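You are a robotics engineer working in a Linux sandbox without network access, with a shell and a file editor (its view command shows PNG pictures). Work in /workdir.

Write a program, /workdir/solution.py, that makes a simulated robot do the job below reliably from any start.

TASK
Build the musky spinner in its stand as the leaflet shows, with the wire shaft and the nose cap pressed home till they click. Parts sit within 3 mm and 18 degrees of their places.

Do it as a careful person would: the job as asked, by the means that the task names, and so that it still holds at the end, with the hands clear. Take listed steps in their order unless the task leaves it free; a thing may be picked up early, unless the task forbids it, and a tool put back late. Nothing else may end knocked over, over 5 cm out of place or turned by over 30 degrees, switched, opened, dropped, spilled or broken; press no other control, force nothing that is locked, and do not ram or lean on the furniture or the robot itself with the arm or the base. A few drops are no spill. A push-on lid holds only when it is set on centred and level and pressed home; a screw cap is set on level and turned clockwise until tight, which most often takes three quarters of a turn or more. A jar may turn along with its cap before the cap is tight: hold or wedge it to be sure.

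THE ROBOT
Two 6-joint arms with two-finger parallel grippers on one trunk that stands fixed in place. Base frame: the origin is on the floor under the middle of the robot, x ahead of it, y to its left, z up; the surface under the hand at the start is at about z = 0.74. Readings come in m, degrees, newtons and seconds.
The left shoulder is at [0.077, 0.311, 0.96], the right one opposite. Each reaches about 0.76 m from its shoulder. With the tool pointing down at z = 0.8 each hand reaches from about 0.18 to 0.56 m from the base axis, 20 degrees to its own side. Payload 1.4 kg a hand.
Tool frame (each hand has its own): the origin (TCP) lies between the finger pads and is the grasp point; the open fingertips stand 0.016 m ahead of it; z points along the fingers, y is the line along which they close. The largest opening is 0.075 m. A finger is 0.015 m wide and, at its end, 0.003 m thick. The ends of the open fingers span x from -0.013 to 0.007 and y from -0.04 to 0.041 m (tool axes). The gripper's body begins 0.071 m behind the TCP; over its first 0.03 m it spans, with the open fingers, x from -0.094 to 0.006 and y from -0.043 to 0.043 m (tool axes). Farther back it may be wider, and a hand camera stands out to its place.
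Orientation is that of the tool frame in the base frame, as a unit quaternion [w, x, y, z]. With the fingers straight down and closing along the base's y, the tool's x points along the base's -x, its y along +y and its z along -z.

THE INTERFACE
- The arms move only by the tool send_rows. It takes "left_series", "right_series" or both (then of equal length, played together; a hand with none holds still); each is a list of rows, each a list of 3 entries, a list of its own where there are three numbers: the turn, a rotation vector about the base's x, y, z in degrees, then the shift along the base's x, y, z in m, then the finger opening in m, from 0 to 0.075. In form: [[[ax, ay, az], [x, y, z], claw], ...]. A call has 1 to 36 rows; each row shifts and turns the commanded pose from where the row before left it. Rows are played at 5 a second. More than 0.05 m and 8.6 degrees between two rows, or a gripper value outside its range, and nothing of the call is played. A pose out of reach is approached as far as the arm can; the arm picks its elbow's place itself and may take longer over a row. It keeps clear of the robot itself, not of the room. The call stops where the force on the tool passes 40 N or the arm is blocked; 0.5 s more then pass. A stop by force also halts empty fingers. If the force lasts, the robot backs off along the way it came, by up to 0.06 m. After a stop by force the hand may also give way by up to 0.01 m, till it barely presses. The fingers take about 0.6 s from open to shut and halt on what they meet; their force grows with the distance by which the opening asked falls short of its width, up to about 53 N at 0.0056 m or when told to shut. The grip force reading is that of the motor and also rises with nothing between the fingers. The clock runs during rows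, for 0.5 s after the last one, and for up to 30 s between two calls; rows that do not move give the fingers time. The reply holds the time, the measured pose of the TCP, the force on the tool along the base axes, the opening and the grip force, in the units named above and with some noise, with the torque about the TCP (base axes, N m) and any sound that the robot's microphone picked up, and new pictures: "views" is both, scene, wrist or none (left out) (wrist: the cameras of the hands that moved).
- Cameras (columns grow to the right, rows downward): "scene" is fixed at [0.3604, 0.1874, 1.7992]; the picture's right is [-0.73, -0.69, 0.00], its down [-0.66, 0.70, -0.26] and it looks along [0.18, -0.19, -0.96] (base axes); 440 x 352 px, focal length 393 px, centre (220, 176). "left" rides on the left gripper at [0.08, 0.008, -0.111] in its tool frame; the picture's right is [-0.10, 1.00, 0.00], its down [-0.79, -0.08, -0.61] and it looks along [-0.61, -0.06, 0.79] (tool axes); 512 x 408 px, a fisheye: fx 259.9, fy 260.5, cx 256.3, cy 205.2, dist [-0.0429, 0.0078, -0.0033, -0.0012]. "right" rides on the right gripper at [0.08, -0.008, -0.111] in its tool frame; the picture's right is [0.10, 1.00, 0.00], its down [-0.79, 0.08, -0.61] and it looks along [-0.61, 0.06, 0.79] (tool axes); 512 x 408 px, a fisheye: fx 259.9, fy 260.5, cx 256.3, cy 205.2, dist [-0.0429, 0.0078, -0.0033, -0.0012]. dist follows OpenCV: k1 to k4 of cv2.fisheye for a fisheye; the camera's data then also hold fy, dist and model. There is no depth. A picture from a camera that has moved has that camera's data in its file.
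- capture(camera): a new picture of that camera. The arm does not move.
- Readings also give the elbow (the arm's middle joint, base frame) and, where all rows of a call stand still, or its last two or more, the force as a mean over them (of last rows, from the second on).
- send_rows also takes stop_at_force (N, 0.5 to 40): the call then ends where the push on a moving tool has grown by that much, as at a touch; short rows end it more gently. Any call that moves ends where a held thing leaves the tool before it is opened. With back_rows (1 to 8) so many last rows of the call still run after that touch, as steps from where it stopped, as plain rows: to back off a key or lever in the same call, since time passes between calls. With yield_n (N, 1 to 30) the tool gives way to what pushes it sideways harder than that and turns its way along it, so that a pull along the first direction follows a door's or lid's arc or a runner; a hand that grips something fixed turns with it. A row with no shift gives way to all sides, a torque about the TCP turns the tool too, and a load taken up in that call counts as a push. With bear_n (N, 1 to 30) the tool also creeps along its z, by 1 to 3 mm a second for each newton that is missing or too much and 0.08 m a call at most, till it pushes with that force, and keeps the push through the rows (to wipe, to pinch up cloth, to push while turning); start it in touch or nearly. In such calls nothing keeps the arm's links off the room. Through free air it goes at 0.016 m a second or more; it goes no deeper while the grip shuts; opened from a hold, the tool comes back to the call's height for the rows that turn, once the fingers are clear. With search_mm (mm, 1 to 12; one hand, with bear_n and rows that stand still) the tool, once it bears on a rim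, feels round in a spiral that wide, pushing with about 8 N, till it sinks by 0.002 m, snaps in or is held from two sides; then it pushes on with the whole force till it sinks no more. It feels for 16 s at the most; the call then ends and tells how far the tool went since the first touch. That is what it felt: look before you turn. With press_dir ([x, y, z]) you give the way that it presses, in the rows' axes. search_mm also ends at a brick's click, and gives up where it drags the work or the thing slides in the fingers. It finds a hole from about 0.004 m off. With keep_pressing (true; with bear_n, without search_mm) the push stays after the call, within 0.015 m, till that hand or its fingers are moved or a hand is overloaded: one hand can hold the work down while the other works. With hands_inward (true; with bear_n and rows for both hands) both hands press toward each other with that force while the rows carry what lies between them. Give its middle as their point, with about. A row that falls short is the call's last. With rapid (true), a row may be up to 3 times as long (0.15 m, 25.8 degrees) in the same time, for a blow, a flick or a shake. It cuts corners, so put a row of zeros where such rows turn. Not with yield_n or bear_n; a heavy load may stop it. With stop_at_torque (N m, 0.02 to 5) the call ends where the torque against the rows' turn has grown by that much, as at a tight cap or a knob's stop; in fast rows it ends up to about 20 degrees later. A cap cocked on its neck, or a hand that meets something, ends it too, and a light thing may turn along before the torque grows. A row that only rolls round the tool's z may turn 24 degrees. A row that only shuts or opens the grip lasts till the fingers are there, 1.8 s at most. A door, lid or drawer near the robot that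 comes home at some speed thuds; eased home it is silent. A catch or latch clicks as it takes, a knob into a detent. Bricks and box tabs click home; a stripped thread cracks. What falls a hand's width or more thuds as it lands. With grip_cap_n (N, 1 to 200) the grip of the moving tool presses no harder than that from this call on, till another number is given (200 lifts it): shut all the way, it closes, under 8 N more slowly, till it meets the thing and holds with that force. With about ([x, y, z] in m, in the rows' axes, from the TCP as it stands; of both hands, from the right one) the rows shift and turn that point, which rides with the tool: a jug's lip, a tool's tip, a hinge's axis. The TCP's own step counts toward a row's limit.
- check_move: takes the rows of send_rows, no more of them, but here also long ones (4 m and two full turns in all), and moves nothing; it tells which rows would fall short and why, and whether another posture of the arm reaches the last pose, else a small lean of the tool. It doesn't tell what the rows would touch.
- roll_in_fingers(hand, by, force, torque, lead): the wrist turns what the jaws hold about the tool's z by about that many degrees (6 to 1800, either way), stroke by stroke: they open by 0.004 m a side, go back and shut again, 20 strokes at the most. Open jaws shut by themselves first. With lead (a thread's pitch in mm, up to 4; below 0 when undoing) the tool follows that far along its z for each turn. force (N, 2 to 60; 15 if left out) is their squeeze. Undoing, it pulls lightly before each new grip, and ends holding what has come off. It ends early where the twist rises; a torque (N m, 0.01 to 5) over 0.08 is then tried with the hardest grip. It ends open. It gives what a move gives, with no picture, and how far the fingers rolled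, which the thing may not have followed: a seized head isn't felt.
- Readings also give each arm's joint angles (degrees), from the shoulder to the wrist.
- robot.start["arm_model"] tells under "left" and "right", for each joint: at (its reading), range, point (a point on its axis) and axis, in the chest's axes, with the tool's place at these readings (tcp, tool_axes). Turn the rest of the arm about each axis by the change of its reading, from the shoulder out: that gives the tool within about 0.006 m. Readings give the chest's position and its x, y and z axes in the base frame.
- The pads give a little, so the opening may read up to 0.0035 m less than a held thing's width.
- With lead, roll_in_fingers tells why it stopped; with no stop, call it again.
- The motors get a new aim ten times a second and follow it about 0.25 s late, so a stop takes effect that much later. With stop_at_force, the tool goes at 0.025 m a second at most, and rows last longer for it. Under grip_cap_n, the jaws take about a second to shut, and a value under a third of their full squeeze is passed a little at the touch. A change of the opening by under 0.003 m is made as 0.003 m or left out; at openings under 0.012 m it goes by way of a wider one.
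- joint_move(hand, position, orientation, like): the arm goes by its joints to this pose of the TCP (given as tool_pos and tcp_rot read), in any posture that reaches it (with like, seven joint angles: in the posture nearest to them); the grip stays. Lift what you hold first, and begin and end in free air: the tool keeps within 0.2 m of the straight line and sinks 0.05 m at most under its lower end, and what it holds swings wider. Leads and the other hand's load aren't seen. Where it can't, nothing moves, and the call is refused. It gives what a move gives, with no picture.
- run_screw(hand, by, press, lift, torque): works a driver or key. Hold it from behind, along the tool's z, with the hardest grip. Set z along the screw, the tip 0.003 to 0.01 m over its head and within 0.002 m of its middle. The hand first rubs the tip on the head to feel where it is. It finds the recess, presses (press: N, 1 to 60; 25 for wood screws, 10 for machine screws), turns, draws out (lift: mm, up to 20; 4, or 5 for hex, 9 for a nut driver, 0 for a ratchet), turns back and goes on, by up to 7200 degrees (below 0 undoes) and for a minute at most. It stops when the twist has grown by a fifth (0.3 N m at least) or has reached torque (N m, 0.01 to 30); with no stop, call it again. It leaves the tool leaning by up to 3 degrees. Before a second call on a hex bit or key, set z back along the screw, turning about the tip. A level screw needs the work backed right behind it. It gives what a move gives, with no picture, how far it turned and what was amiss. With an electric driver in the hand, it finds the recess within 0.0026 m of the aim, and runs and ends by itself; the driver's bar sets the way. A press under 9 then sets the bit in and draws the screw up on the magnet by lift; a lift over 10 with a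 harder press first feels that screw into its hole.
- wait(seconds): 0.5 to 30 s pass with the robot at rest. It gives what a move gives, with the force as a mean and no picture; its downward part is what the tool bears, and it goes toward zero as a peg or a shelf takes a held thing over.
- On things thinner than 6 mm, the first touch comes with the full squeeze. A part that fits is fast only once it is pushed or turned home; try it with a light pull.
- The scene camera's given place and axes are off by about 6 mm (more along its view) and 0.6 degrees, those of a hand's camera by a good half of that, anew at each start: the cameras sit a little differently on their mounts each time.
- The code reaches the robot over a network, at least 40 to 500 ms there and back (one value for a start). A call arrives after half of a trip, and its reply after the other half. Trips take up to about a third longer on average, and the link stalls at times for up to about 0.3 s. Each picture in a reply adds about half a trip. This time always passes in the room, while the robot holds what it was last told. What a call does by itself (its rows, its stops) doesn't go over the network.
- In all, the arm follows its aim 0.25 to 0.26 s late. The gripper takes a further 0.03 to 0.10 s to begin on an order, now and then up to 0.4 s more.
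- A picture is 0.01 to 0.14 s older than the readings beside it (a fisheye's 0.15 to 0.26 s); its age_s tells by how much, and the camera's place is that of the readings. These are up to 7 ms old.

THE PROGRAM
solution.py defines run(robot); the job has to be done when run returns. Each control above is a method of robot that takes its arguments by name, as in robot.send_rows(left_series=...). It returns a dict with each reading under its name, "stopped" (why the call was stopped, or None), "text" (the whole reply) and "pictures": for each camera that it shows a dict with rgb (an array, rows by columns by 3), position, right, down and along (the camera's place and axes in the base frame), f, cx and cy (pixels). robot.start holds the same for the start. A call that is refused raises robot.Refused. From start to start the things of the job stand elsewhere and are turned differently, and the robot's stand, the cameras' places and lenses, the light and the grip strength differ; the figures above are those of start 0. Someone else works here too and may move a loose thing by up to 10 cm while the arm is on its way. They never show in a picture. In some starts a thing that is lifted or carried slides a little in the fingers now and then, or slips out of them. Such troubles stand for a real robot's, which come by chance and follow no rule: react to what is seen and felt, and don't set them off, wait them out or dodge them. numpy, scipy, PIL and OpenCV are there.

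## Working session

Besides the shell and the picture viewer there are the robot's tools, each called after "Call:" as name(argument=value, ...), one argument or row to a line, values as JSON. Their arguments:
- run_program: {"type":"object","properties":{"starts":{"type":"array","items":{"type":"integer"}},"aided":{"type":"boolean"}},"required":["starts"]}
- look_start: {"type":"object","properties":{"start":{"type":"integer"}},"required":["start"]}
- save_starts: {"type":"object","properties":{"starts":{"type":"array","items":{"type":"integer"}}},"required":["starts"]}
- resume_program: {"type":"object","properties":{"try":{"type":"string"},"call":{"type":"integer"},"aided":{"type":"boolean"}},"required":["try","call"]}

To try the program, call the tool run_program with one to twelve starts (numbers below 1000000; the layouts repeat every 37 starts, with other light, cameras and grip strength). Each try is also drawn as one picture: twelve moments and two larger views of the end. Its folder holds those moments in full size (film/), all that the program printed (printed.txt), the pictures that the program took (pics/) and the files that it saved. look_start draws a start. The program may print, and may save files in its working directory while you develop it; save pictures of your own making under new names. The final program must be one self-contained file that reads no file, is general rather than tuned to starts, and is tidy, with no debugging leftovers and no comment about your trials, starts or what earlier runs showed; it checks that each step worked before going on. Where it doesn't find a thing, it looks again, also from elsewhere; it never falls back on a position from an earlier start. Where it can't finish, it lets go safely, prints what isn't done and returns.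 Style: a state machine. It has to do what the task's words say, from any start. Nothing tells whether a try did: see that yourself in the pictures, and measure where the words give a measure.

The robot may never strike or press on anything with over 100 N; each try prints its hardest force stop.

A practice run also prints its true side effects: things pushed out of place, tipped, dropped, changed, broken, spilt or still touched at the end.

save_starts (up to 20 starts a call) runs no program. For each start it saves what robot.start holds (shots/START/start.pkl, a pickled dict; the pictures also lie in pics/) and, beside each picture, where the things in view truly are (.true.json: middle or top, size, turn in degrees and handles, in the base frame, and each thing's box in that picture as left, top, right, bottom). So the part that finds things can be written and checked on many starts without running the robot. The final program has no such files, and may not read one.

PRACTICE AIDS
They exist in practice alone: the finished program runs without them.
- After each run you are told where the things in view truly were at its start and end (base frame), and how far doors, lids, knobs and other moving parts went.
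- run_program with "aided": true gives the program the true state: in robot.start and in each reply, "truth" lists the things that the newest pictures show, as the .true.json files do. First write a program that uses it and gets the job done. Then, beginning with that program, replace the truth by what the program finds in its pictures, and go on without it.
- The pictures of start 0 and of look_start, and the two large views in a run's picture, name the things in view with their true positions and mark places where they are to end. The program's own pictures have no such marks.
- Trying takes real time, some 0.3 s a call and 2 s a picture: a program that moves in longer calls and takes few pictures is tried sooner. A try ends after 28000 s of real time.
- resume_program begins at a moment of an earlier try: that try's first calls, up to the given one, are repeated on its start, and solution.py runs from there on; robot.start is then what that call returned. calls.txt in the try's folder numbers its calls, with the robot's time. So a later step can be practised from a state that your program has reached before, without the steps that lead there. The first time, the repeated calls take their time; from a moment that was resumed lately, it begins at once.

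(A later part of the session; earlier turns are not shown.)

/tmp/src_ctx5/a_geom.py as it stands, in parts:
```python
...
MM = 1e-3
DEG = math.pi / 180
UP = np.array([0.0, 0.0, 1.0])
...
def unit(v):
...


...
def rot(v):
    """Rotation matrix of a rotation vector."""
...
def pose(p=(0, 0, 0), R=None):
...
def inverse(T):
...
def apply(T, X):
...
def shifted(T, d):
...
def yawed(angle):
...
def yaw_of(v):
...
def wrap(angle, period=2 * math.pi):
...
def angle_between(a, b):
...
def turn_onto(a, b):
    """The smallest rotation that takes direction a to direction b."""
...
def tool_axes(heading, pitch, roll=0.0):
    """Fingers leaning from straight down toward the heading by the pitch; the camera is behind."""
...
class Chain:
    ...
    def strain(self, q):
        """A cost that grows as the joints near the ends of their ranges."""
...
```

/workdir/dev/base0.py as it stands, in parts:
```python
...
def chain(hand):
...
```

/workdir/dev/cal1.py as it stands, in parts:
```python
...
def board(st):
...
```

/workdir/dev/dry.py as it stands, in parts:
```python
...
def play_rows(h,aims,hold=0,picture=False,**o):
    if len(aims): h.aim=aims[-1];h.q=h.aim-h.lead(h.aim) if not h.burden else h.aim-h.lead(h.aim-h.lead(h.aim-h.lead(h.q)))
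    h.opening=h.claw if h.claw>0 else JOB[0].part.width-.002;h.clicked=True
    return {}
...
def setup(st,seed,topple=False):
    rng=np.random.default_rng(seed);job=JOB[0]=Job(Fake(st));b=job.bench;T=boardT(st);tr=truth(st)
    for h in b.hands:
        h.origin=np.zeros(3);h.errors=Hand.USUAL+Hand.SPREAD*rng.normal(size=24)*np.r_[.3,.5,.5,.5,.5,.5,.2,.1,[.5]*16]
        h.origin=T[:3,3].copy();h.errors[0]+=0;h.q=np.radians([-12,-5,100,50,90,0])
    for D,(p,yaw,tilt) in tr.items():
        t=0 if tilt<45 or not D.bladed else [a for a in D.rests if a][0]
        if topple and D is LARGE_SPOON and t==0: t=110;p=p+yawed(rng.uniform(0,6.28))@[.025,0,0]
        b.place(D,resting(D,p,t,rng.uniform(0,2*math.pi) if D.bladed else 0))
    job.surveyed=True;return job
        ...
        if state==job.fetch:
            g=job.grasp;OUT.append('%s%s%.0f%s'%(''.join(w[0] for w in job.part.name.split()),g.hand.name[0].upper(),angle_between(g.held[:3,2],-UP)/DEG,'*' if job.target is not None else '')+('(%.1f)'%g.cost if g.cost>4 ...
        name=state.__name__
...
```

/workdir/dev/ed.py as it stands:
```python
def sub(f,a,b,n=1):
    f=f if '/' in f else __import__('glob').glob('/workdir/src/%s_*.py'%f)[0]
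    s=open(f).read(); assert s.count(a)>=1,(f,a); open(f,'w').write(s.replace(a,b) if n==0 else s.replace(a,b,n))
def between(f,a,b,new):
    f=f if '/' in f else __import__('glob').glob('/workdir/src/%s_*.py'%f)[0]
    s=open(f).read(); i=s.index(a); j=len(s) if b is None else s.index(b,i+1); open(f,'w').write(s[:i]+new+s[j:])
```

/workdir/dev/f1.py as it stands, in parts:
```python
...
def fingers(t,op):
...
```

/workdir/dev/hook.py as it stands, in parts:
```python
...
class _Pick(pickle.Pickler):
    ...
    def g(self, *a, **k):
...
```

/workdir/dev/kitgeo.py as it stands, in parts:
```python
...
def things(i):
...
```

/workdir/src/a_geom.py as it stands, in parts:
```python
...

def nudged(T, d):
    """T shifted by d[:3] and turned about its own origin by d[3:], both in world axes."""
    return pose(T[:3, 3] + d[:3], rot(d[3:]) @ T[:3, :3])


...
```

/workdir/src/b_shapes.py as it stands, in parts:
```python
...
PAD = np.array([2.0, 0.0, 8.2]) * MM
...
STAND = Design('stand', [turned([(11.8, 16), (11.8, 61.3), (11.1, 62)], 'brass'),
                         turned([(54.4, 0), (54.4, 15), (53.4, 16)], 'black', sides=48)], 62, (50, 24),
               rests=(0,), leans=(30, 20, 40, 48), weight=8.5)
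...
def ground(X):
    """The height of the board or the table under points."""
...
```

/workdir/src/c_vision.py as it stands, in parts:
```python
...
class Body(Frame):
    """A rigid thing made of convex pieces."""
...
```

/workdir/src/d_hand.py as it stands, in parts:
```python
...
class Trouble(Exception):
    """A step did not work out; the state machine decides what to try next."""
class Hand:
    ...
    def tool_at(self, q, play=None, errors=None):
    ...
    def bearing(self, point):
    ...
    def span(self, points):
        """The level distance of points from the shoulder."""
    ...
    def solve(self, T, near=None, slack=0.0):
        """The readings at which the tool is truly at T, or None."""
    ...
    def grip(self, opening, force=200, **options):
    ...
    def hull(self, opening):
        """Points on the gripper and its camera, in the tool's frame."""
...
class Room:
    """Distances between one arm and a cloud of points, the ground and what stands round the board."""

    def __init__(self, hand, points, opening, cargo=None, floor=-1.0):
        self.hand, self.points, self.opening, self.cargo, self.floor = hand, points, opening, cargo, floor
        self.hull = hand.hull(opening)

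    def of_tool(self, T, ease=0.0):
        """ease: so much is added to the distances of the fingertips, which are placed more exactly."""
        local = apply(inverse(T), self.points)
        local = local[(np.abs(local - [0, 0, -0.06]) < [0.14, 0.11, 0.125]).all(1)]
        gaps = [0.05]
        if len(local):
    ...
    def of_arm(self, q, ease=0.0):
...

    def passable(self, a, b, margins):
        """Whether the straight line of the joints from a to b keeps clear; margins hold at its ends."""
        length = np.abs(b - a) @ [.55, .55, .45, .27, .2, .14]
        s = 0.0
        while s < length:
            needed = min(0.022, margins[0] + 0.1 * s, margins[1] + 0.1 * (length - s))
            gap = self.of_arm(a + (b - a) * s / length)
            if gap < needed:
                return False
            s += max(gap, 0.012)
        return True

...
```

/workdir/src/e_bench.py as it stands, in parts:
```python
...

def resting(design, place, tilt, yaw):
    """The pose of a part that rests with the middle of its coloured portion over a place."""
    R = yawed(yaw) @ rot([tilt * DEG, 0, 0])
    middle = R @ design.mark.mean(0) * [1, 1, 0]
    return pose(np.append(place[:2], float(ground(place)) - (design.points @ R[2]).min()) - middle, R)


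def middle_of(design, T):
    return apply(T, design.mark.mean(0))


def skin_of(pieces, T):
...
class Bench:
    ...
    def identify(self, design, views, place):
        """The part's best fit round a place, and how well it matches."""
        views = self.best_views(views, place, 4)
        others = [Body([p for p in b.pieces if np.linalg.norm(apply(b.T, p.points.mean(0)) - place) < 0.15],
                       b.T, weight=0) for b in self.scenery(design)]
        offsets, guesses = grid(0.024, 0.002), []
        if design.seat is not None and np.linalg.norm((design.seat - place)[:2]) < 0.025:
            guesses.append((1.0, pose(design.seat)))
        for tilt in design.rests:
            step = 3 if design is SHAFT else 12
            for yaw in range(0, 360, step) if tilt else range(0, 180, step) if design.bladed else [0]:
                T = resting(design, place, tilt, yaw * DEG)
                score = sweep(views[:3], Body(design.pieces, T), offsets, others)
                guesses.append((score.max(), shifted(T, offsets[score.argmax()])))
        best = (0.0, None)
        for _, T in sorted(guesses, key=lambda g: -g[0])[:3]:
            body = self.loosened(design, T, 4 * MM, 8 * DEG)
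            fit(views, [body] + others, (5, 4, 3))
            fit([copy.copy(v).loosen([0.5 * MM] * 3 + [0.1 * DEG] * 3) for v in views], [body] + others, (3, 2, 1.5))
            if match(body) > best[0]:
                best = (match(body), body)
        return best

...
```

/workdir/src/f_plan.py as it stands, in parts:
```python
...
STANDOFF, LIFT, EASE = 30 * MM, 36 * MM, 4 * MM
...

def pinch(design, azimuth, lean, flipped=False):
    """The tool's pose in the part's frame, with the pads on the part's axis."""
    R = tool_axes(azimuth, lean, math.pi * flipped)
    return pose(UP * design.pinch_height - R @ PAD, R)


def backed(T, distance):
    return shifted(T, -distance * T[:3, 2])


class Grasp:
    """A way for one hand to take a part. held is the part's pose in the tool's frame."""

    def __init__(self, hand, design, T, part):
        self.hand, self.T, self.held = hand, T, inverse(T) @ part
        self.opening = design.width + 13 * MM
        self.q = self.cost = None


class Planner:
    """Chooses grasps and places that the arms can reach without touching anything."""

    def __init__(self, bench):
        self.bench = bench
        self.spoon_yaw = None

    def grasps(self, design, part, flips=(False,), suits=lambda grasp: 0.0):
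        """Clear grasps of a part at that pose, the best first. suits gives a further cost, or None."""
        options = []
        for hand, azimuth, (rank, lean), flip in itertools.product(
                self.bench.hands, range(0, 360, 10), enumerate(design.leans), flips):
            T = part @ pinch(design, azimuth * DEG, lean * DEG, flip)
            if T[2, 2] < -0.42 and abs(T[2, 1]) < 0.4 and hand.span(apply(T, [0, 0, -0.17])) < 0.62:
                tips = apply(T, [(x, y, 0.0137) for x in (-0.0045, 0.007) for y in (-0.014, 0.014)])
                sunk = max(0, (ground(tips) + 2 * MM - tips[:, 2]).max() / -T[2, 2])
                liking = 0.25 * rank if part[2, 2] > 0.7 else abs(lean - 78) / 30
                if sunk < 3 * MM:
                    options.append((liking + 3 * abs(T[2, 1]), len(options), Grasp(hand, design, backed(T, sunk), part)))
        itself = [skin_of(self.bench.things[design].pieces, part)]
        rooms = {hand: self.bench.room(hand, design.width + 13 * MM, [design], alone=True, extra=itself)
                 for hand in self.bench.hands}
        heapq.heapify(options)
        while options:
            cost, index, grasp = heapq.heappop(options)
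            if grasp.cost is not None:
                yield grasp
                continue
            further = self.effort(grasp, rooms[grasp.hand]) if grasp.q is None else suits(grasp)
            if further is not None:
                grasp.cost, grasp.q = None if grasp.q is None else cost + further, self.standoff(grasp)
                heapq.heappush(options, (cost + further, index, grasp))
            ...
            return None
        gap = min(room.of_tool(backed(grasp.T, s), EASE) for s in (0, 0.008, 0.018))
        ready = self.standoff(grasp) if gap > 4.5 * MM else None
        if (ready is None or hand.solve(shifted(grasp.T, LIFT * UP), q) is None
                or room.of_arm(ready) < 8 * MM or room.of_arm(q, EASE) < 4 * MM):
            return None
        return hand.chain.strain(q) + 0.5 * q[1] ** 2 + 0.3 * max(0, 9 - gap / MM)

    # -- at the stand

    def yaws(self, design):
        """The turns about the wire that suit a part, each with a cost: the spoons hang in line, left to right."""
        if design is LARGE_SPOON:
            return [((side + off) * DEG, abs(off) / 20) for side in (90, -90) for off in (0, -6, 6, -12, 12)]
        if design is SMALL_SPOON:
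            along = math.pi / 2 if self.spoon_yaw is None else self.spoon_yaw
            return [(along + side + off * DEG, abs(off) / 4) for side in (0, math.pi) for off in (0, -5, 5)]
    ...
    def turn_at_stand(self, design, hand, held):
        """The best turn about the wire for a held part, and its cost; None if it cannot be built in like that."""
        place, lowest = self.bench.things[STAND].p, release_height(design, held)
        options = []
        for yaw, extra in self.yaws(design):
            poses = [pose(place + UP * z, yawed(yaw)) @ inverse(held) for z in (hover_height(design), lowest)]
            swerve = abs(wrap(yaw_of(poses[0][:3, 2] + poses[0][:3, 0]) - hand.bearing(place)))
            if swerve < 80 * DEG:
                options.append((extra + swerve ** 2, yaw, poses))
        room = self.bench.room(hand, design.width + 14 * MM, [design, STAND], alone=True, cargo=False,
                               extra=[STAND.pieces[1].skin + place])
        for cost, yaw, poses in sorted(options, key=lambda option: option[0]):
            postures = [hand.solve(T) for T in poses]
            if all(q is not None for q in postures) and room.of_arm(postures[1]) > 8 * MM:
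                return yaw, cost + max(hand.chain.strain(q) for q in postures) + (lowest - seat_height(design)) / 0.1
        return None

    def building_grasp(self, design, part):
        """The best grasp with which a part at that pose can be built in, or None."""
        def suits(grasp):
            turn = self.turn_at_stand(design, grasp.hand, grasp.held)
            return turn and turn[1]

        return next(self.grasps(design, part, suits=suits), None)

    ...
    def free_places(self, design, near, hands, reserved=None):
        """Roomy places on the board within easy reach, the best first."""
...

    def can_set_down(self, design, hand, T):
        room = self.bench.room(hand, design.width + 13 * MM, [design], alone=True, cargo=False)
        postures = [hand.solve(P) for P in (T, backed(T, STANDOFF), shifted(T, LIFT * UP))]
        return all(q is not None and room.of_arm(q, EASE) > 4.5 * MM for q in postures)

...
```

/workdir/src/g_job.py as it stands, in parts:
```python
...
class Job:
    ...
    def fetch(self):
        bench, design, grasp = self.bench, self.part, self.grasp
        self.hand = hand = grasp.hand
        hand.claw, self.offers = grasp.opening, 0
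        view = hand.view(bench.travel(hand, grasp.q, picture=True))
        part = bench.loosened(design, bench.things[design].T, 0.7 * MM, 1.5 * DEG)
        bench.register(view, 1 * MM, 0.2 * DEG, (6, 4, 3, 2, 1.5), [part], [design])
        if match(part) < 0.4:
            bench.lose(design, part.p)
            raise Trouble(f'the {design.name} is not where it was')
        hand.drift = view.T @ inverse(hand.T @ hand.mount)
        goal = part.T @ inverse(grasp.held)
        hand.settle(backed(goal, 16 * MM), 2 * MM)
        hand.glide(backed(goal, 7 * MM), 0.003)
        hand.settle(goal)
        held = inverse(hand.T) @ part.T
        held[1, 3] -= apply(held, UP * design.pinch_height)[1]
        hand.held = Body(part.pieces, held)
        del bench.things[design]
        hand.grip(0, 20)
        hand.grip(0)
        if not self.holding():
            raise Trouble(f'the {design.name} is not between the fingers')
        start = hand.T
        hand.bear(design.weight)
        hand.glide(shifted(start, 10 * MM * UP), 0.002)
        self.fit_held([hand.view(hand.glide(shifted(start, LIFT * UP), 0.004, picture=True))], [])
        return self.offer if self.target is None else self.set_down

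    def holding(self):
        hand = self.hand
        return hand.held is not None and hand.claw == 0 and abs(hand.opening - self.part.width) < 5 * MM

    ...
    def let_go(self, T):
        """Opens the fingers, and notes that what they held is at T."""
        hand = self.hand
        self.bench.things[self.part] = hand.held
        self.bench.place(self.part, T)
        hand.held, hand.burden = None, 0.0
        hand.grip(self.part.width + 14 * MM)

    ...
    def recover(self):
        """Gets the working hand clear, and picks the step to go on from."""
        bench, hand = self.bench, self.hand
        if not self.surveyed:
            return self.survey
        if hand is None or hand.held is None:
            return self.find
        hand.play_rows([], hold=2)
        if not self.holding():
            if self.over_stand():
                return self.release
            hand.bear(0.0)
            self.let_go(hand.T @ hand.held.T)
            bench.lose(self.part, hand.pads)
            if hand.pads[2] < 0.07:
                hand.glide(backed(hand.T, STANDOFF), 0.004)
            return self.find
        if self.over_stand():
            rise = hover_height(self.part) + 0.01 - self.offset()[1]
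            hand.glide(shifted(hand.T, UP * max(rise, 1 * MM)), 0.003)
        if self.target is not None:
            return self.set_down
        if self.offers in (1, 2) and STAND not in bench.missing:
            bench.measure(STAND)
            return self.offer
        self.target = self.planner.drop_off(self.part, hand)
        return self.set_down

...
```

```bash
cd /workdir/dev && python - <<'E'
from ed import *
between('d',"    def passable(self",None,'''    def passable(self, a, b, margins, most):
        """Whether the straight line of the joints from a to b keeps clear; the margins hold at its ends."""
        length = np.abs(b - a) @ self.LEVERS
        s = 0.0
        while s < length:
            needed = min(most, margins[0] + 4 * most * s, margins[1] + 4 * most * (length - s))
            gap = self.of_arm(a + (b - a) * s / length)
            if gap < needed:
                return False
            s += max(gap, 0.012)
        return True

    def route(self, goal):
        """Corners of a clear way of the joints to the goal, with as wide a berth as can be had; or None."""
        hand = self.hand
        nodes = [hand.q, goal]
        for q, (up, back) in itertools.product(nodes[:2], ((.04, 0), (.1, 0), (0, .06), (.06, .1), (.16, .12))):
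            T = hand.tool_at(q)
            nodes.append(hand.solve(shifted(T, up * UP - back * unit((T[:3, 3] - hand.shoulder) * [1, 1, 0])), q))
        nodes += [hand.solve(backed(hand.tool_at(q), 0.07), q) for q in nodes[:2]]
        for swing, posture in itertools.product((-15, 10, 35), ((-5, 105, 45), (15, 70, 20), (-25, 110, 40))):
            nodes.append(np.radians([swing, *posture, 90, 0]))
        nodes = [q for q in nodes if q is not None]
        margins = [self.of_arm(q) - 2 * MM for q in nodes]
        return self.shortest(nodes, margins, 0.022) or self.shortest(nodes, margins, 0.01)

    def shortest(self, nodes, margins, most):
        """The shortest clear way from the first node to the second."""
        def length(a, b):
            return np.linalg.norm((nodes[a] - nodes[b]) * self.LEVERS)

        queue, done = [(0.0, 0.0, [0])], set()
        while queue:
            _, cost, way = heapq.heappop(queue)
            here = way[-1]
            if here in done or (len(way) > 1 and not self.passable(
                    nodes[way[-2]], nodes[here], (margins[way[-2]], margins[here]), most)):
                continue
            if here == 1:
                return [nodes[k] for k in way[1:]]
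            done.add(here)
            for k in range(1, len(nodes)):
                if k not in done and (k == 1 or margins[k] > most / 2):
                    further = cost + length(here, k) + 0.03
                    heapq.heappush(queue, (further + length(k, 1), further, way + [k]))
        return None
''')
sub('d','''stands round the board."""

    def __init__(self, hand, points''','''stands round the board."""
    LEVERS = np.array([.55, .55, .45, .27, .2, .14])

    def __init__(self, hand, points''')
sub('a',"def nudged(T, d):",'''def backed(T, distance):
    """A tool's pose, drawn back along its fingers."""
    return shifted(T, -distance * T[:3, 2])


def nudged(T, d):''')
between('f',"def pinch(design","    # -- at the stand",'''class Grasp:
    """A way for one hand to take a part: the tool's axes R, and the point of the part that the pads meet.

    normal: that of the blade, if one is pinched. held: the part's pose in the tool's frame once it is gripped."""

    def __init__(self, hand, R, part, point, width, normal=None):
        self.hand, self.point, self.width, self.normal = hand, point, width, normal
        self.opening = width + (13 if normal is None else 17) * MM
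        T = pose(apply(part, point) - R @ PAD, R)
        tips = apply(T, [(x, y * (self.opening / 2 + 0.002), 0.0137) for x in (-0.0045, 0.007) for y in (-1, 1)])
        self.short = max(0, (ground(tips) + 0.8 * MM - tips[:, 2]).max() / -R[2, 2])
        self.T = backed(T, self.short)
        self.approach = inverse(part) @ self.T
        self.held = self.closed(inverse(self.approach))
        self.q = self.cost = None

    def closed(self, held):
        """Where the closing fingers take a part that lies like this between them."""
        point, R = apply(held, self.point), np.eye(3)
        if self.normal is not None:
            normal = held[:3, :3] @ self.normal
            R = turn_onto(normal * np.sign(normal[1]), [0, 1, 0])
        return pose(point * [1, 0, 1], R) @ pose(-point) @ held


def body_grasps(hand, design, part, rolls):
    """Grasps across a part's bore, each with a cost."""
    for azimuth, (rank, lean), roll in itertools.product(range(0, 360, 10), enumerate(design.leans), rolls):
        R = part[:3, :3] @ tool_axes(azimuth * DEG, lean * DEG, roll * DEG)
        if R[2, 2] < -0.42 and abs(R[2, 1]) < 0.4:
            cost = 3 * abs(R[2, 1]) + (0.25 * rank if part[2, 2] > 0.7 else abs(lean - 85) / 30)
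            yield cost, Grasp(hand, R, part, UP * design.pinch_height, design.width)


def blade_grasps(hand, design, part):
    """Grasps of the blades of a lying spoon, which stand on edge, each with a cost."""
    for blade in design.pieces[1:]:
        middle = blade.points.mean(0)
        along, _, normal = np.linalg.svd(blade.points - middle)[2]
        heading = yaw_of(part[:3, :3] @ along)
        for shift, turn, pitch, roll in itertools.product((0, -0.007, 0.007), (0, -18, 18, 180, 162, 198),
                                                          (0, 15, 28, 38, 46, 52, 58), (0, -15, 15, -30, 30, 180)):
            R = tool_axes(heading + turn * DEG, pitch * DEG, roll * DEG)
            askew = math.acos(min(1, abs(R[:, 1] @ part[:3, :3] @ normal))) / DEG
            if askew < 38 and (roll < 180 or pitch < 40):
                yield (1 + (askew / 15) ** 2 + abs(shift) / 0.01 + pitch / 60,
                       Grasp(hand, R, part, middle + shift * along + 2 * MM * part[2, :3], 1.5 * MM, normal))


class Planner:
    """Chooses grasps and places that the arms can reach without touching anything."""

    def __init__(self, bench):
        self.bench = bench
        self.spoon_yaw = None

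    def grasps(self, design, part, suits=None):
        """Clear grasps of a part at that pose, the best first.

        suits gives a further cost for building the part in, or None; without it any grasp will do."""
        options = []
        for hand in self.bench.hands:
            if hand.span(part[:3, 3]) < 0.78:
                options += body_grasps(hand, design, part, (0,) if suits else (0, 180))
                if not suits and design.bladed and part[2, 2] < 0.7:
                    options += blade_grasps(hand, design, part)
        queue = [(cost, k, grasp) for k, (cost, grasp) in enumerate(options)
                 if grasp.short < 2.6 * MM and grasp.hand.span(apply(grasp.T, [-0.044, 0, -0.167])) < 0.63]
        heapq.heapify(queue)
        itself = [skin_of(self.bench.things[design].pieces, part)]
        room = functools.cache(lambda hand, opening: self.bench.room(hand, opening, [design], alone=True, extra=itself))
        while queue:
            cost, k, grasp = heapq.heappop(queue)
            if grasp.cost is not None:
                yield grasp
                continue
            reached = grasp.q is not None
            further = (suits(grasp) if suits else 0) if reached else self.reach(grasp, room(grasp.hand, grasp.opening))
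            if further is not None:
                grasp.cost = cost + further if reached else None
                heapq.heappush(queue, (cost + further, k, grasp))

    @staticmethod
    def reach(grasp, room):
        """Sets the joint angles just short of a grasp; gives a cost for posture and narrow gaps, or None."""
        hand, q = grasp.hand, grasp.hand.solve(grasp.T)
        if q is None or min(room.of_tool(backed(grasp.T, s), EASE) for s in (0.008, 0.018)) < 4.5 * MM:
            return None
        ready = hand.solve(backed(grasp.T, STANDOFF), q)
        if ready is None or hand.solve(shifted(grasp.T, LIFT * UP), q) is None:
            return None
        gaps = np.array([room.of_arm(q, EASE), room.of_arm(ready)]) / MM
        if gaps[0] < 4.5 or gaps[1] < 8:
            return None
        grasp.q = ready
        return hand.chain.strain(q) + 0.5 * q[1] ** 2 + np.maximum(0, [9, 16] - gaps) @ [0.25, 0.12]

''')
sub('f',"return next(self.grasps(design, part, suits=suits), None)","return next(self.grasps(design, part, suits), None)")
between('f',"    def can_set_down",None,'''    def can_set_down(self, design, grasp, T):
        postures = [grasp.hand.solve(T)]
        if postures[0] is None:
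            return False
        postures += [grasp.hand.solve(P, postures[0]) for P in (backed(T, STANDOFF), shifted(T, LIFT * UP))]
        room = self.bench.room(grasp.hand, grasp.opening, [design], alone=True, cargo=False)
        return all(q is not None and room.of_arm(q, EASE) > 4.5 * MM for q in postures)

    def shift(self, design, places, good=lambda part: True):
        """A grasp of a thing and the tool's pose that sets it down at one of the places so that it is good."""
        part = self.bench.things[design].T
        grasps = list(itertools.islice(self.grasps(design, part), 16))
        tilt = min(design.rests, key=lambda a: abs(a * DEG - angle_between(part[:3, 2], UP)))
        if tilt == 0:
            level = yawed(yaw_of(part[:3, 0]))
        else:
            axis = unit(part[:3, 2] * [1, 1, 0]) * math.sin(tilt * DEG) + UP * math.cos(tilt * DEG)
            level = turn_onto(part[:3, 2], axis) @ part[:3, :3]
        options = []
        for (rank, place), turn in itertools.product(enumerate(places), range(-180, 180, 20)):
            target = resting(design, place, yawed(turn * DEG) @ level)
            outward = min(self.bench.hands, key=lambda hand: hand.span(place)).bearing(place)
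            askew = abs(wrap(yaw_of(target[:3, 2]) - outward)) if tilt else 0
            options.append((askew + 0.3 * rank + abs(turn) / 200, len(options), target))
        for _, _, target in sorted(options):
            grasp = next((g for g in grasps if self.can_set_down(design, g, target @ inverse(g.held))), None)
            if grasp and good(target):
                return grasp, target @ inverse(grasp.held)
        if not grasps or design is STAND:
            raise Trouble(f'the {design.name} cannot be taken')
        return grasps[0], self.drop_off(design, grasps[0], grasps[0].held)

    def drop_off(self, design, grasp, held):
        """The tool's pose that lets a part go just over a free place, however it sits in the fingers."""
        hand = grasp.hand
        points = np.vstack([hand.hull(grasp.opening), apply(held, design.points)])
        for place, pitch, turn in itertools.product(self.free_places(design, grasp.T[:3, 3], [hand]),
                                                    (40, 20, 0), (0, 40, -40)):
            R = tool_axes(hand.bearing(place) + turn * DEG, pitch * DEG)
            T = pose(place - R @ PAD * [1, 1, 0] + UP * (5 * MM - (points @ R[2]).min()), R)
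            if self.can_set_down(design, grasp, T):
                return T
        raise Trouble(f'there is no room to put the {design.name} down')
''')
between('e',"def resting(","def middle_of",'''def resting(design, place, R):
    """The pose of a part that rests, turned like that, with the middle of its coloured portion over a place."""
    middle = R @ design.mark.mean(0) * [1, 1, 0]
    return pose(np.append(place[:2], float(ground(place)) - (design.points @ R[2]).min()) - middle, R)


''')
sub('e',"T = resting(design, place, tilt, yaw * DEG)","T = resting(design, place, yawed(yaw * DEG) @ rot([tilt * DEG, 0, 0]))")
sub('g',"goal = part.T @ inverse(grasp.held)","goal = part.T @ grasp.approach")
sub('g',"""        held = inverse(hand.T) @ part.T
        held[1, 3] -= apply(held, UP * design.pinch_height)[1]
        hand.held = Body(part.pieces, held)
""","""        hand.held = Body(part.pieces, grasp.closed(inverse(hand.T) @ part.T))
""")
sub('g',"abs(hand.opening - self.part.width) < 5 * MM","abs(hand.opening - self.grasp.width) < 5 * MM")
sub('g',"hand.grip(self.part.width + 14 * MM)","hand.grip(self.grasp.opening)")
sub('g',"self.planner.drop_off(self.part, hand)","self.planner.drop_off(self.part, self.grasp, hand.held.T)",0)
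sub('f',"room = self.bench.room(hand, design.width + 14 * MM, [design, STAND]","room = self.bench.room(hand, design.width + 13 * MM, [design, STAND]")
D='/workdir/dev/dry.py'
sub(D,"JOB[0].part.width-.002","JOB[0].grasp.width-.001")
sub(D,"resting(D,p,t,rng.uniform(0,2*math.pi) if D.bladed else 0)","resting(D,p,yawed(rng.uniform(0,2*math.pi) if D.bladed else 0)@rot([t*DEG,0,0]))")
sub(D,"'*' if job.target is not None else '')","('*' if g.normal is None else '#') if job.target is not None else '')")
E
cat > drun.sh <<'E'
#!/bin/bash
# drun.sh seed [list]: dry run on two processors
cd /workdir/dev; L=${2:-range(37)}
timeout 560 python dry.py "list($L)[0::2]" $1 > /tmp/d0.txt 2>&1 &
timeout 560 python dry.py "list($L)[1::2]" $1 > /tmp/d1.txt 2>&1; wait
cat /tmp/d0.txt /tmp/d1.txt | sort -n -s | sed -E 's/ wsL58 sL57 bwL57 frbR50 bbL50 gbR50/ ../; s/ wbR50 srbR50/ ../' | cut -c1-200
E
chmod +x drun.sh; export OPENBLAS_NUM_THREADS=1; ./drun.sh 0
```

```text
0 100s r 0.48 0.53 ltsR50* wsL58 sL57 bwR57 frbR50 bbL50 gbR50 ltsL50 .. stsL121# stsL111# stsL111# stsL111# stsL111# stsL111# stsL111# stsL111# stsL111# stsL111# stsL111# stsL111# stsL111# stsL111# s
1 40s r 0.45 0.45 sR30* wsL58 sL57 bwR57 frbL50 bbL50 gbL50 ltsR82# ltsR90 .. stsL88# stsL90 ncL50
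2 40s r 0.42 0.50 sL30* .. ltsR50 .. stsL134# stsL90(4.1) ncL50
3 44s r 0.39 0.51 sL30* .. ltsL82 .. stsL129# stsL90 ncL50
4 37s r 0.45 0.50 sL30* .. ltsL50 .. stsL121# !!choose: no clear way for the right hand
5 53s r 0.47 0.51 sL30* .. ltsR73#(6.1) ltsL104# ltsL90 .. stsL128# !!choose: no clear way for the left hand
6 52s r 0.39 0.51 sL30* wsL58 sL57 bwR57 frbR50 bbL50 gbR50 ltsR50 .. stsL88# stsL90 ncL50
7 50s r 0.45 0.51 sL30* .. ltsR130# ltsL90 .. stsL66* stsL90 ncL50
8 41s r 0.42 0.52 sL30* .. ltsR50 .. stsL111# stsL90 ncL50
9 61s r 0.40 0.49 sL30* wsL58 sR57 bwR57 frbR50 bbL50 gbL50 ltsR115# ltsR90 .. stsL78# stsL90 ncL50
10 26s r 0.40 0.49 sL30* wsL58 sR57 bwR57 frbR50 bbL50 gbL50 ltsL50 wbR50 !!fetch: no clear way for the right hand
11 52s r 0.39 0.52 wsL58 sL57 bwR57 frbR50 bbL50 gbL50 ltsL131#(4.9) ltsL90 .. stsL128# stsL90 ncL50
12 55s r 0.40 0.50 sL30* wsL58 sL57 bwR57 frbR50 bbL50 gbL50 ltsR66# ltsR90 .. stsR128# !!set_down: no clear way for the right hand
13 36s r 0.40 0.51 sL30* wsL58 sL57 bwR57 frbR50 bbL50 gbL50 ltsR130# !!set_down: no clear way for the right hand
14 56s r 0.40 0.50 sL30* wsL58 sL57 bwR57 frbR50 bbL50 gbR50 ltsR50 .. stsR64# stsL111# stsL90 ncL50
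15 43s r 0.39 0.51 sL30* wsL58 sL57 bwR57 frbR50 bbL50 gbR50 ltsR115# ltsR90 .. stsL82 ncL50
16 31s r 0.48 0.48 sR30* wsL58 sR57 bwL57 frbR50 bbL50 gbR50 ltsL50 .. !!choose: the small twin spoon cannot be taken
17 38s r 0.41 0.51 sL30* wsL58 sL57 bwR57 frbR50 bbL50 gbL50 ltsR82 .. stsL134#(4.2) stsL90 ncL50
18 47s r 0.37 0.50 sR30* wsL58 sL57 bwR57 frbR50 bbL50 gbL50 ltsR50 .. stsL110* stsL90 ncL50
19 57s r 0.43 0.47 stsL111# sL30* wsL58 sR57 bwL57 frbL50 bbL50 gbL50 ltsR82# ltsR90 .. stsL111# stsL90 ncL50
20 46s r 0.39 0.51 ltsR50* sL30* .. ltsL50 .. stsL121# stsL90 ncL50
21 52s r 0.40 0.50 sL30* wsL58 sL57 bwR57 frbR50 bbL50 gbR50 ltsL141#(6.9) ltsR90(4.6) .. stsL88# stsL90 ncL50
```

```bash
cd /workdir && ls && wc -l src/*.py
```

```text
__pycache__
build.sh
dev
go.sh
lg.sh
pics
runs
shots
solution.py
src
start0
tab.py
  164 src/a_geom.py
  170 src/b_shapes.py
  303 src/c_vision.py
  351 src/d_hand.py
  375 src/e_bench.py
  263 src/f_plan.py
  406 src/g_job.py
 2032 total
```

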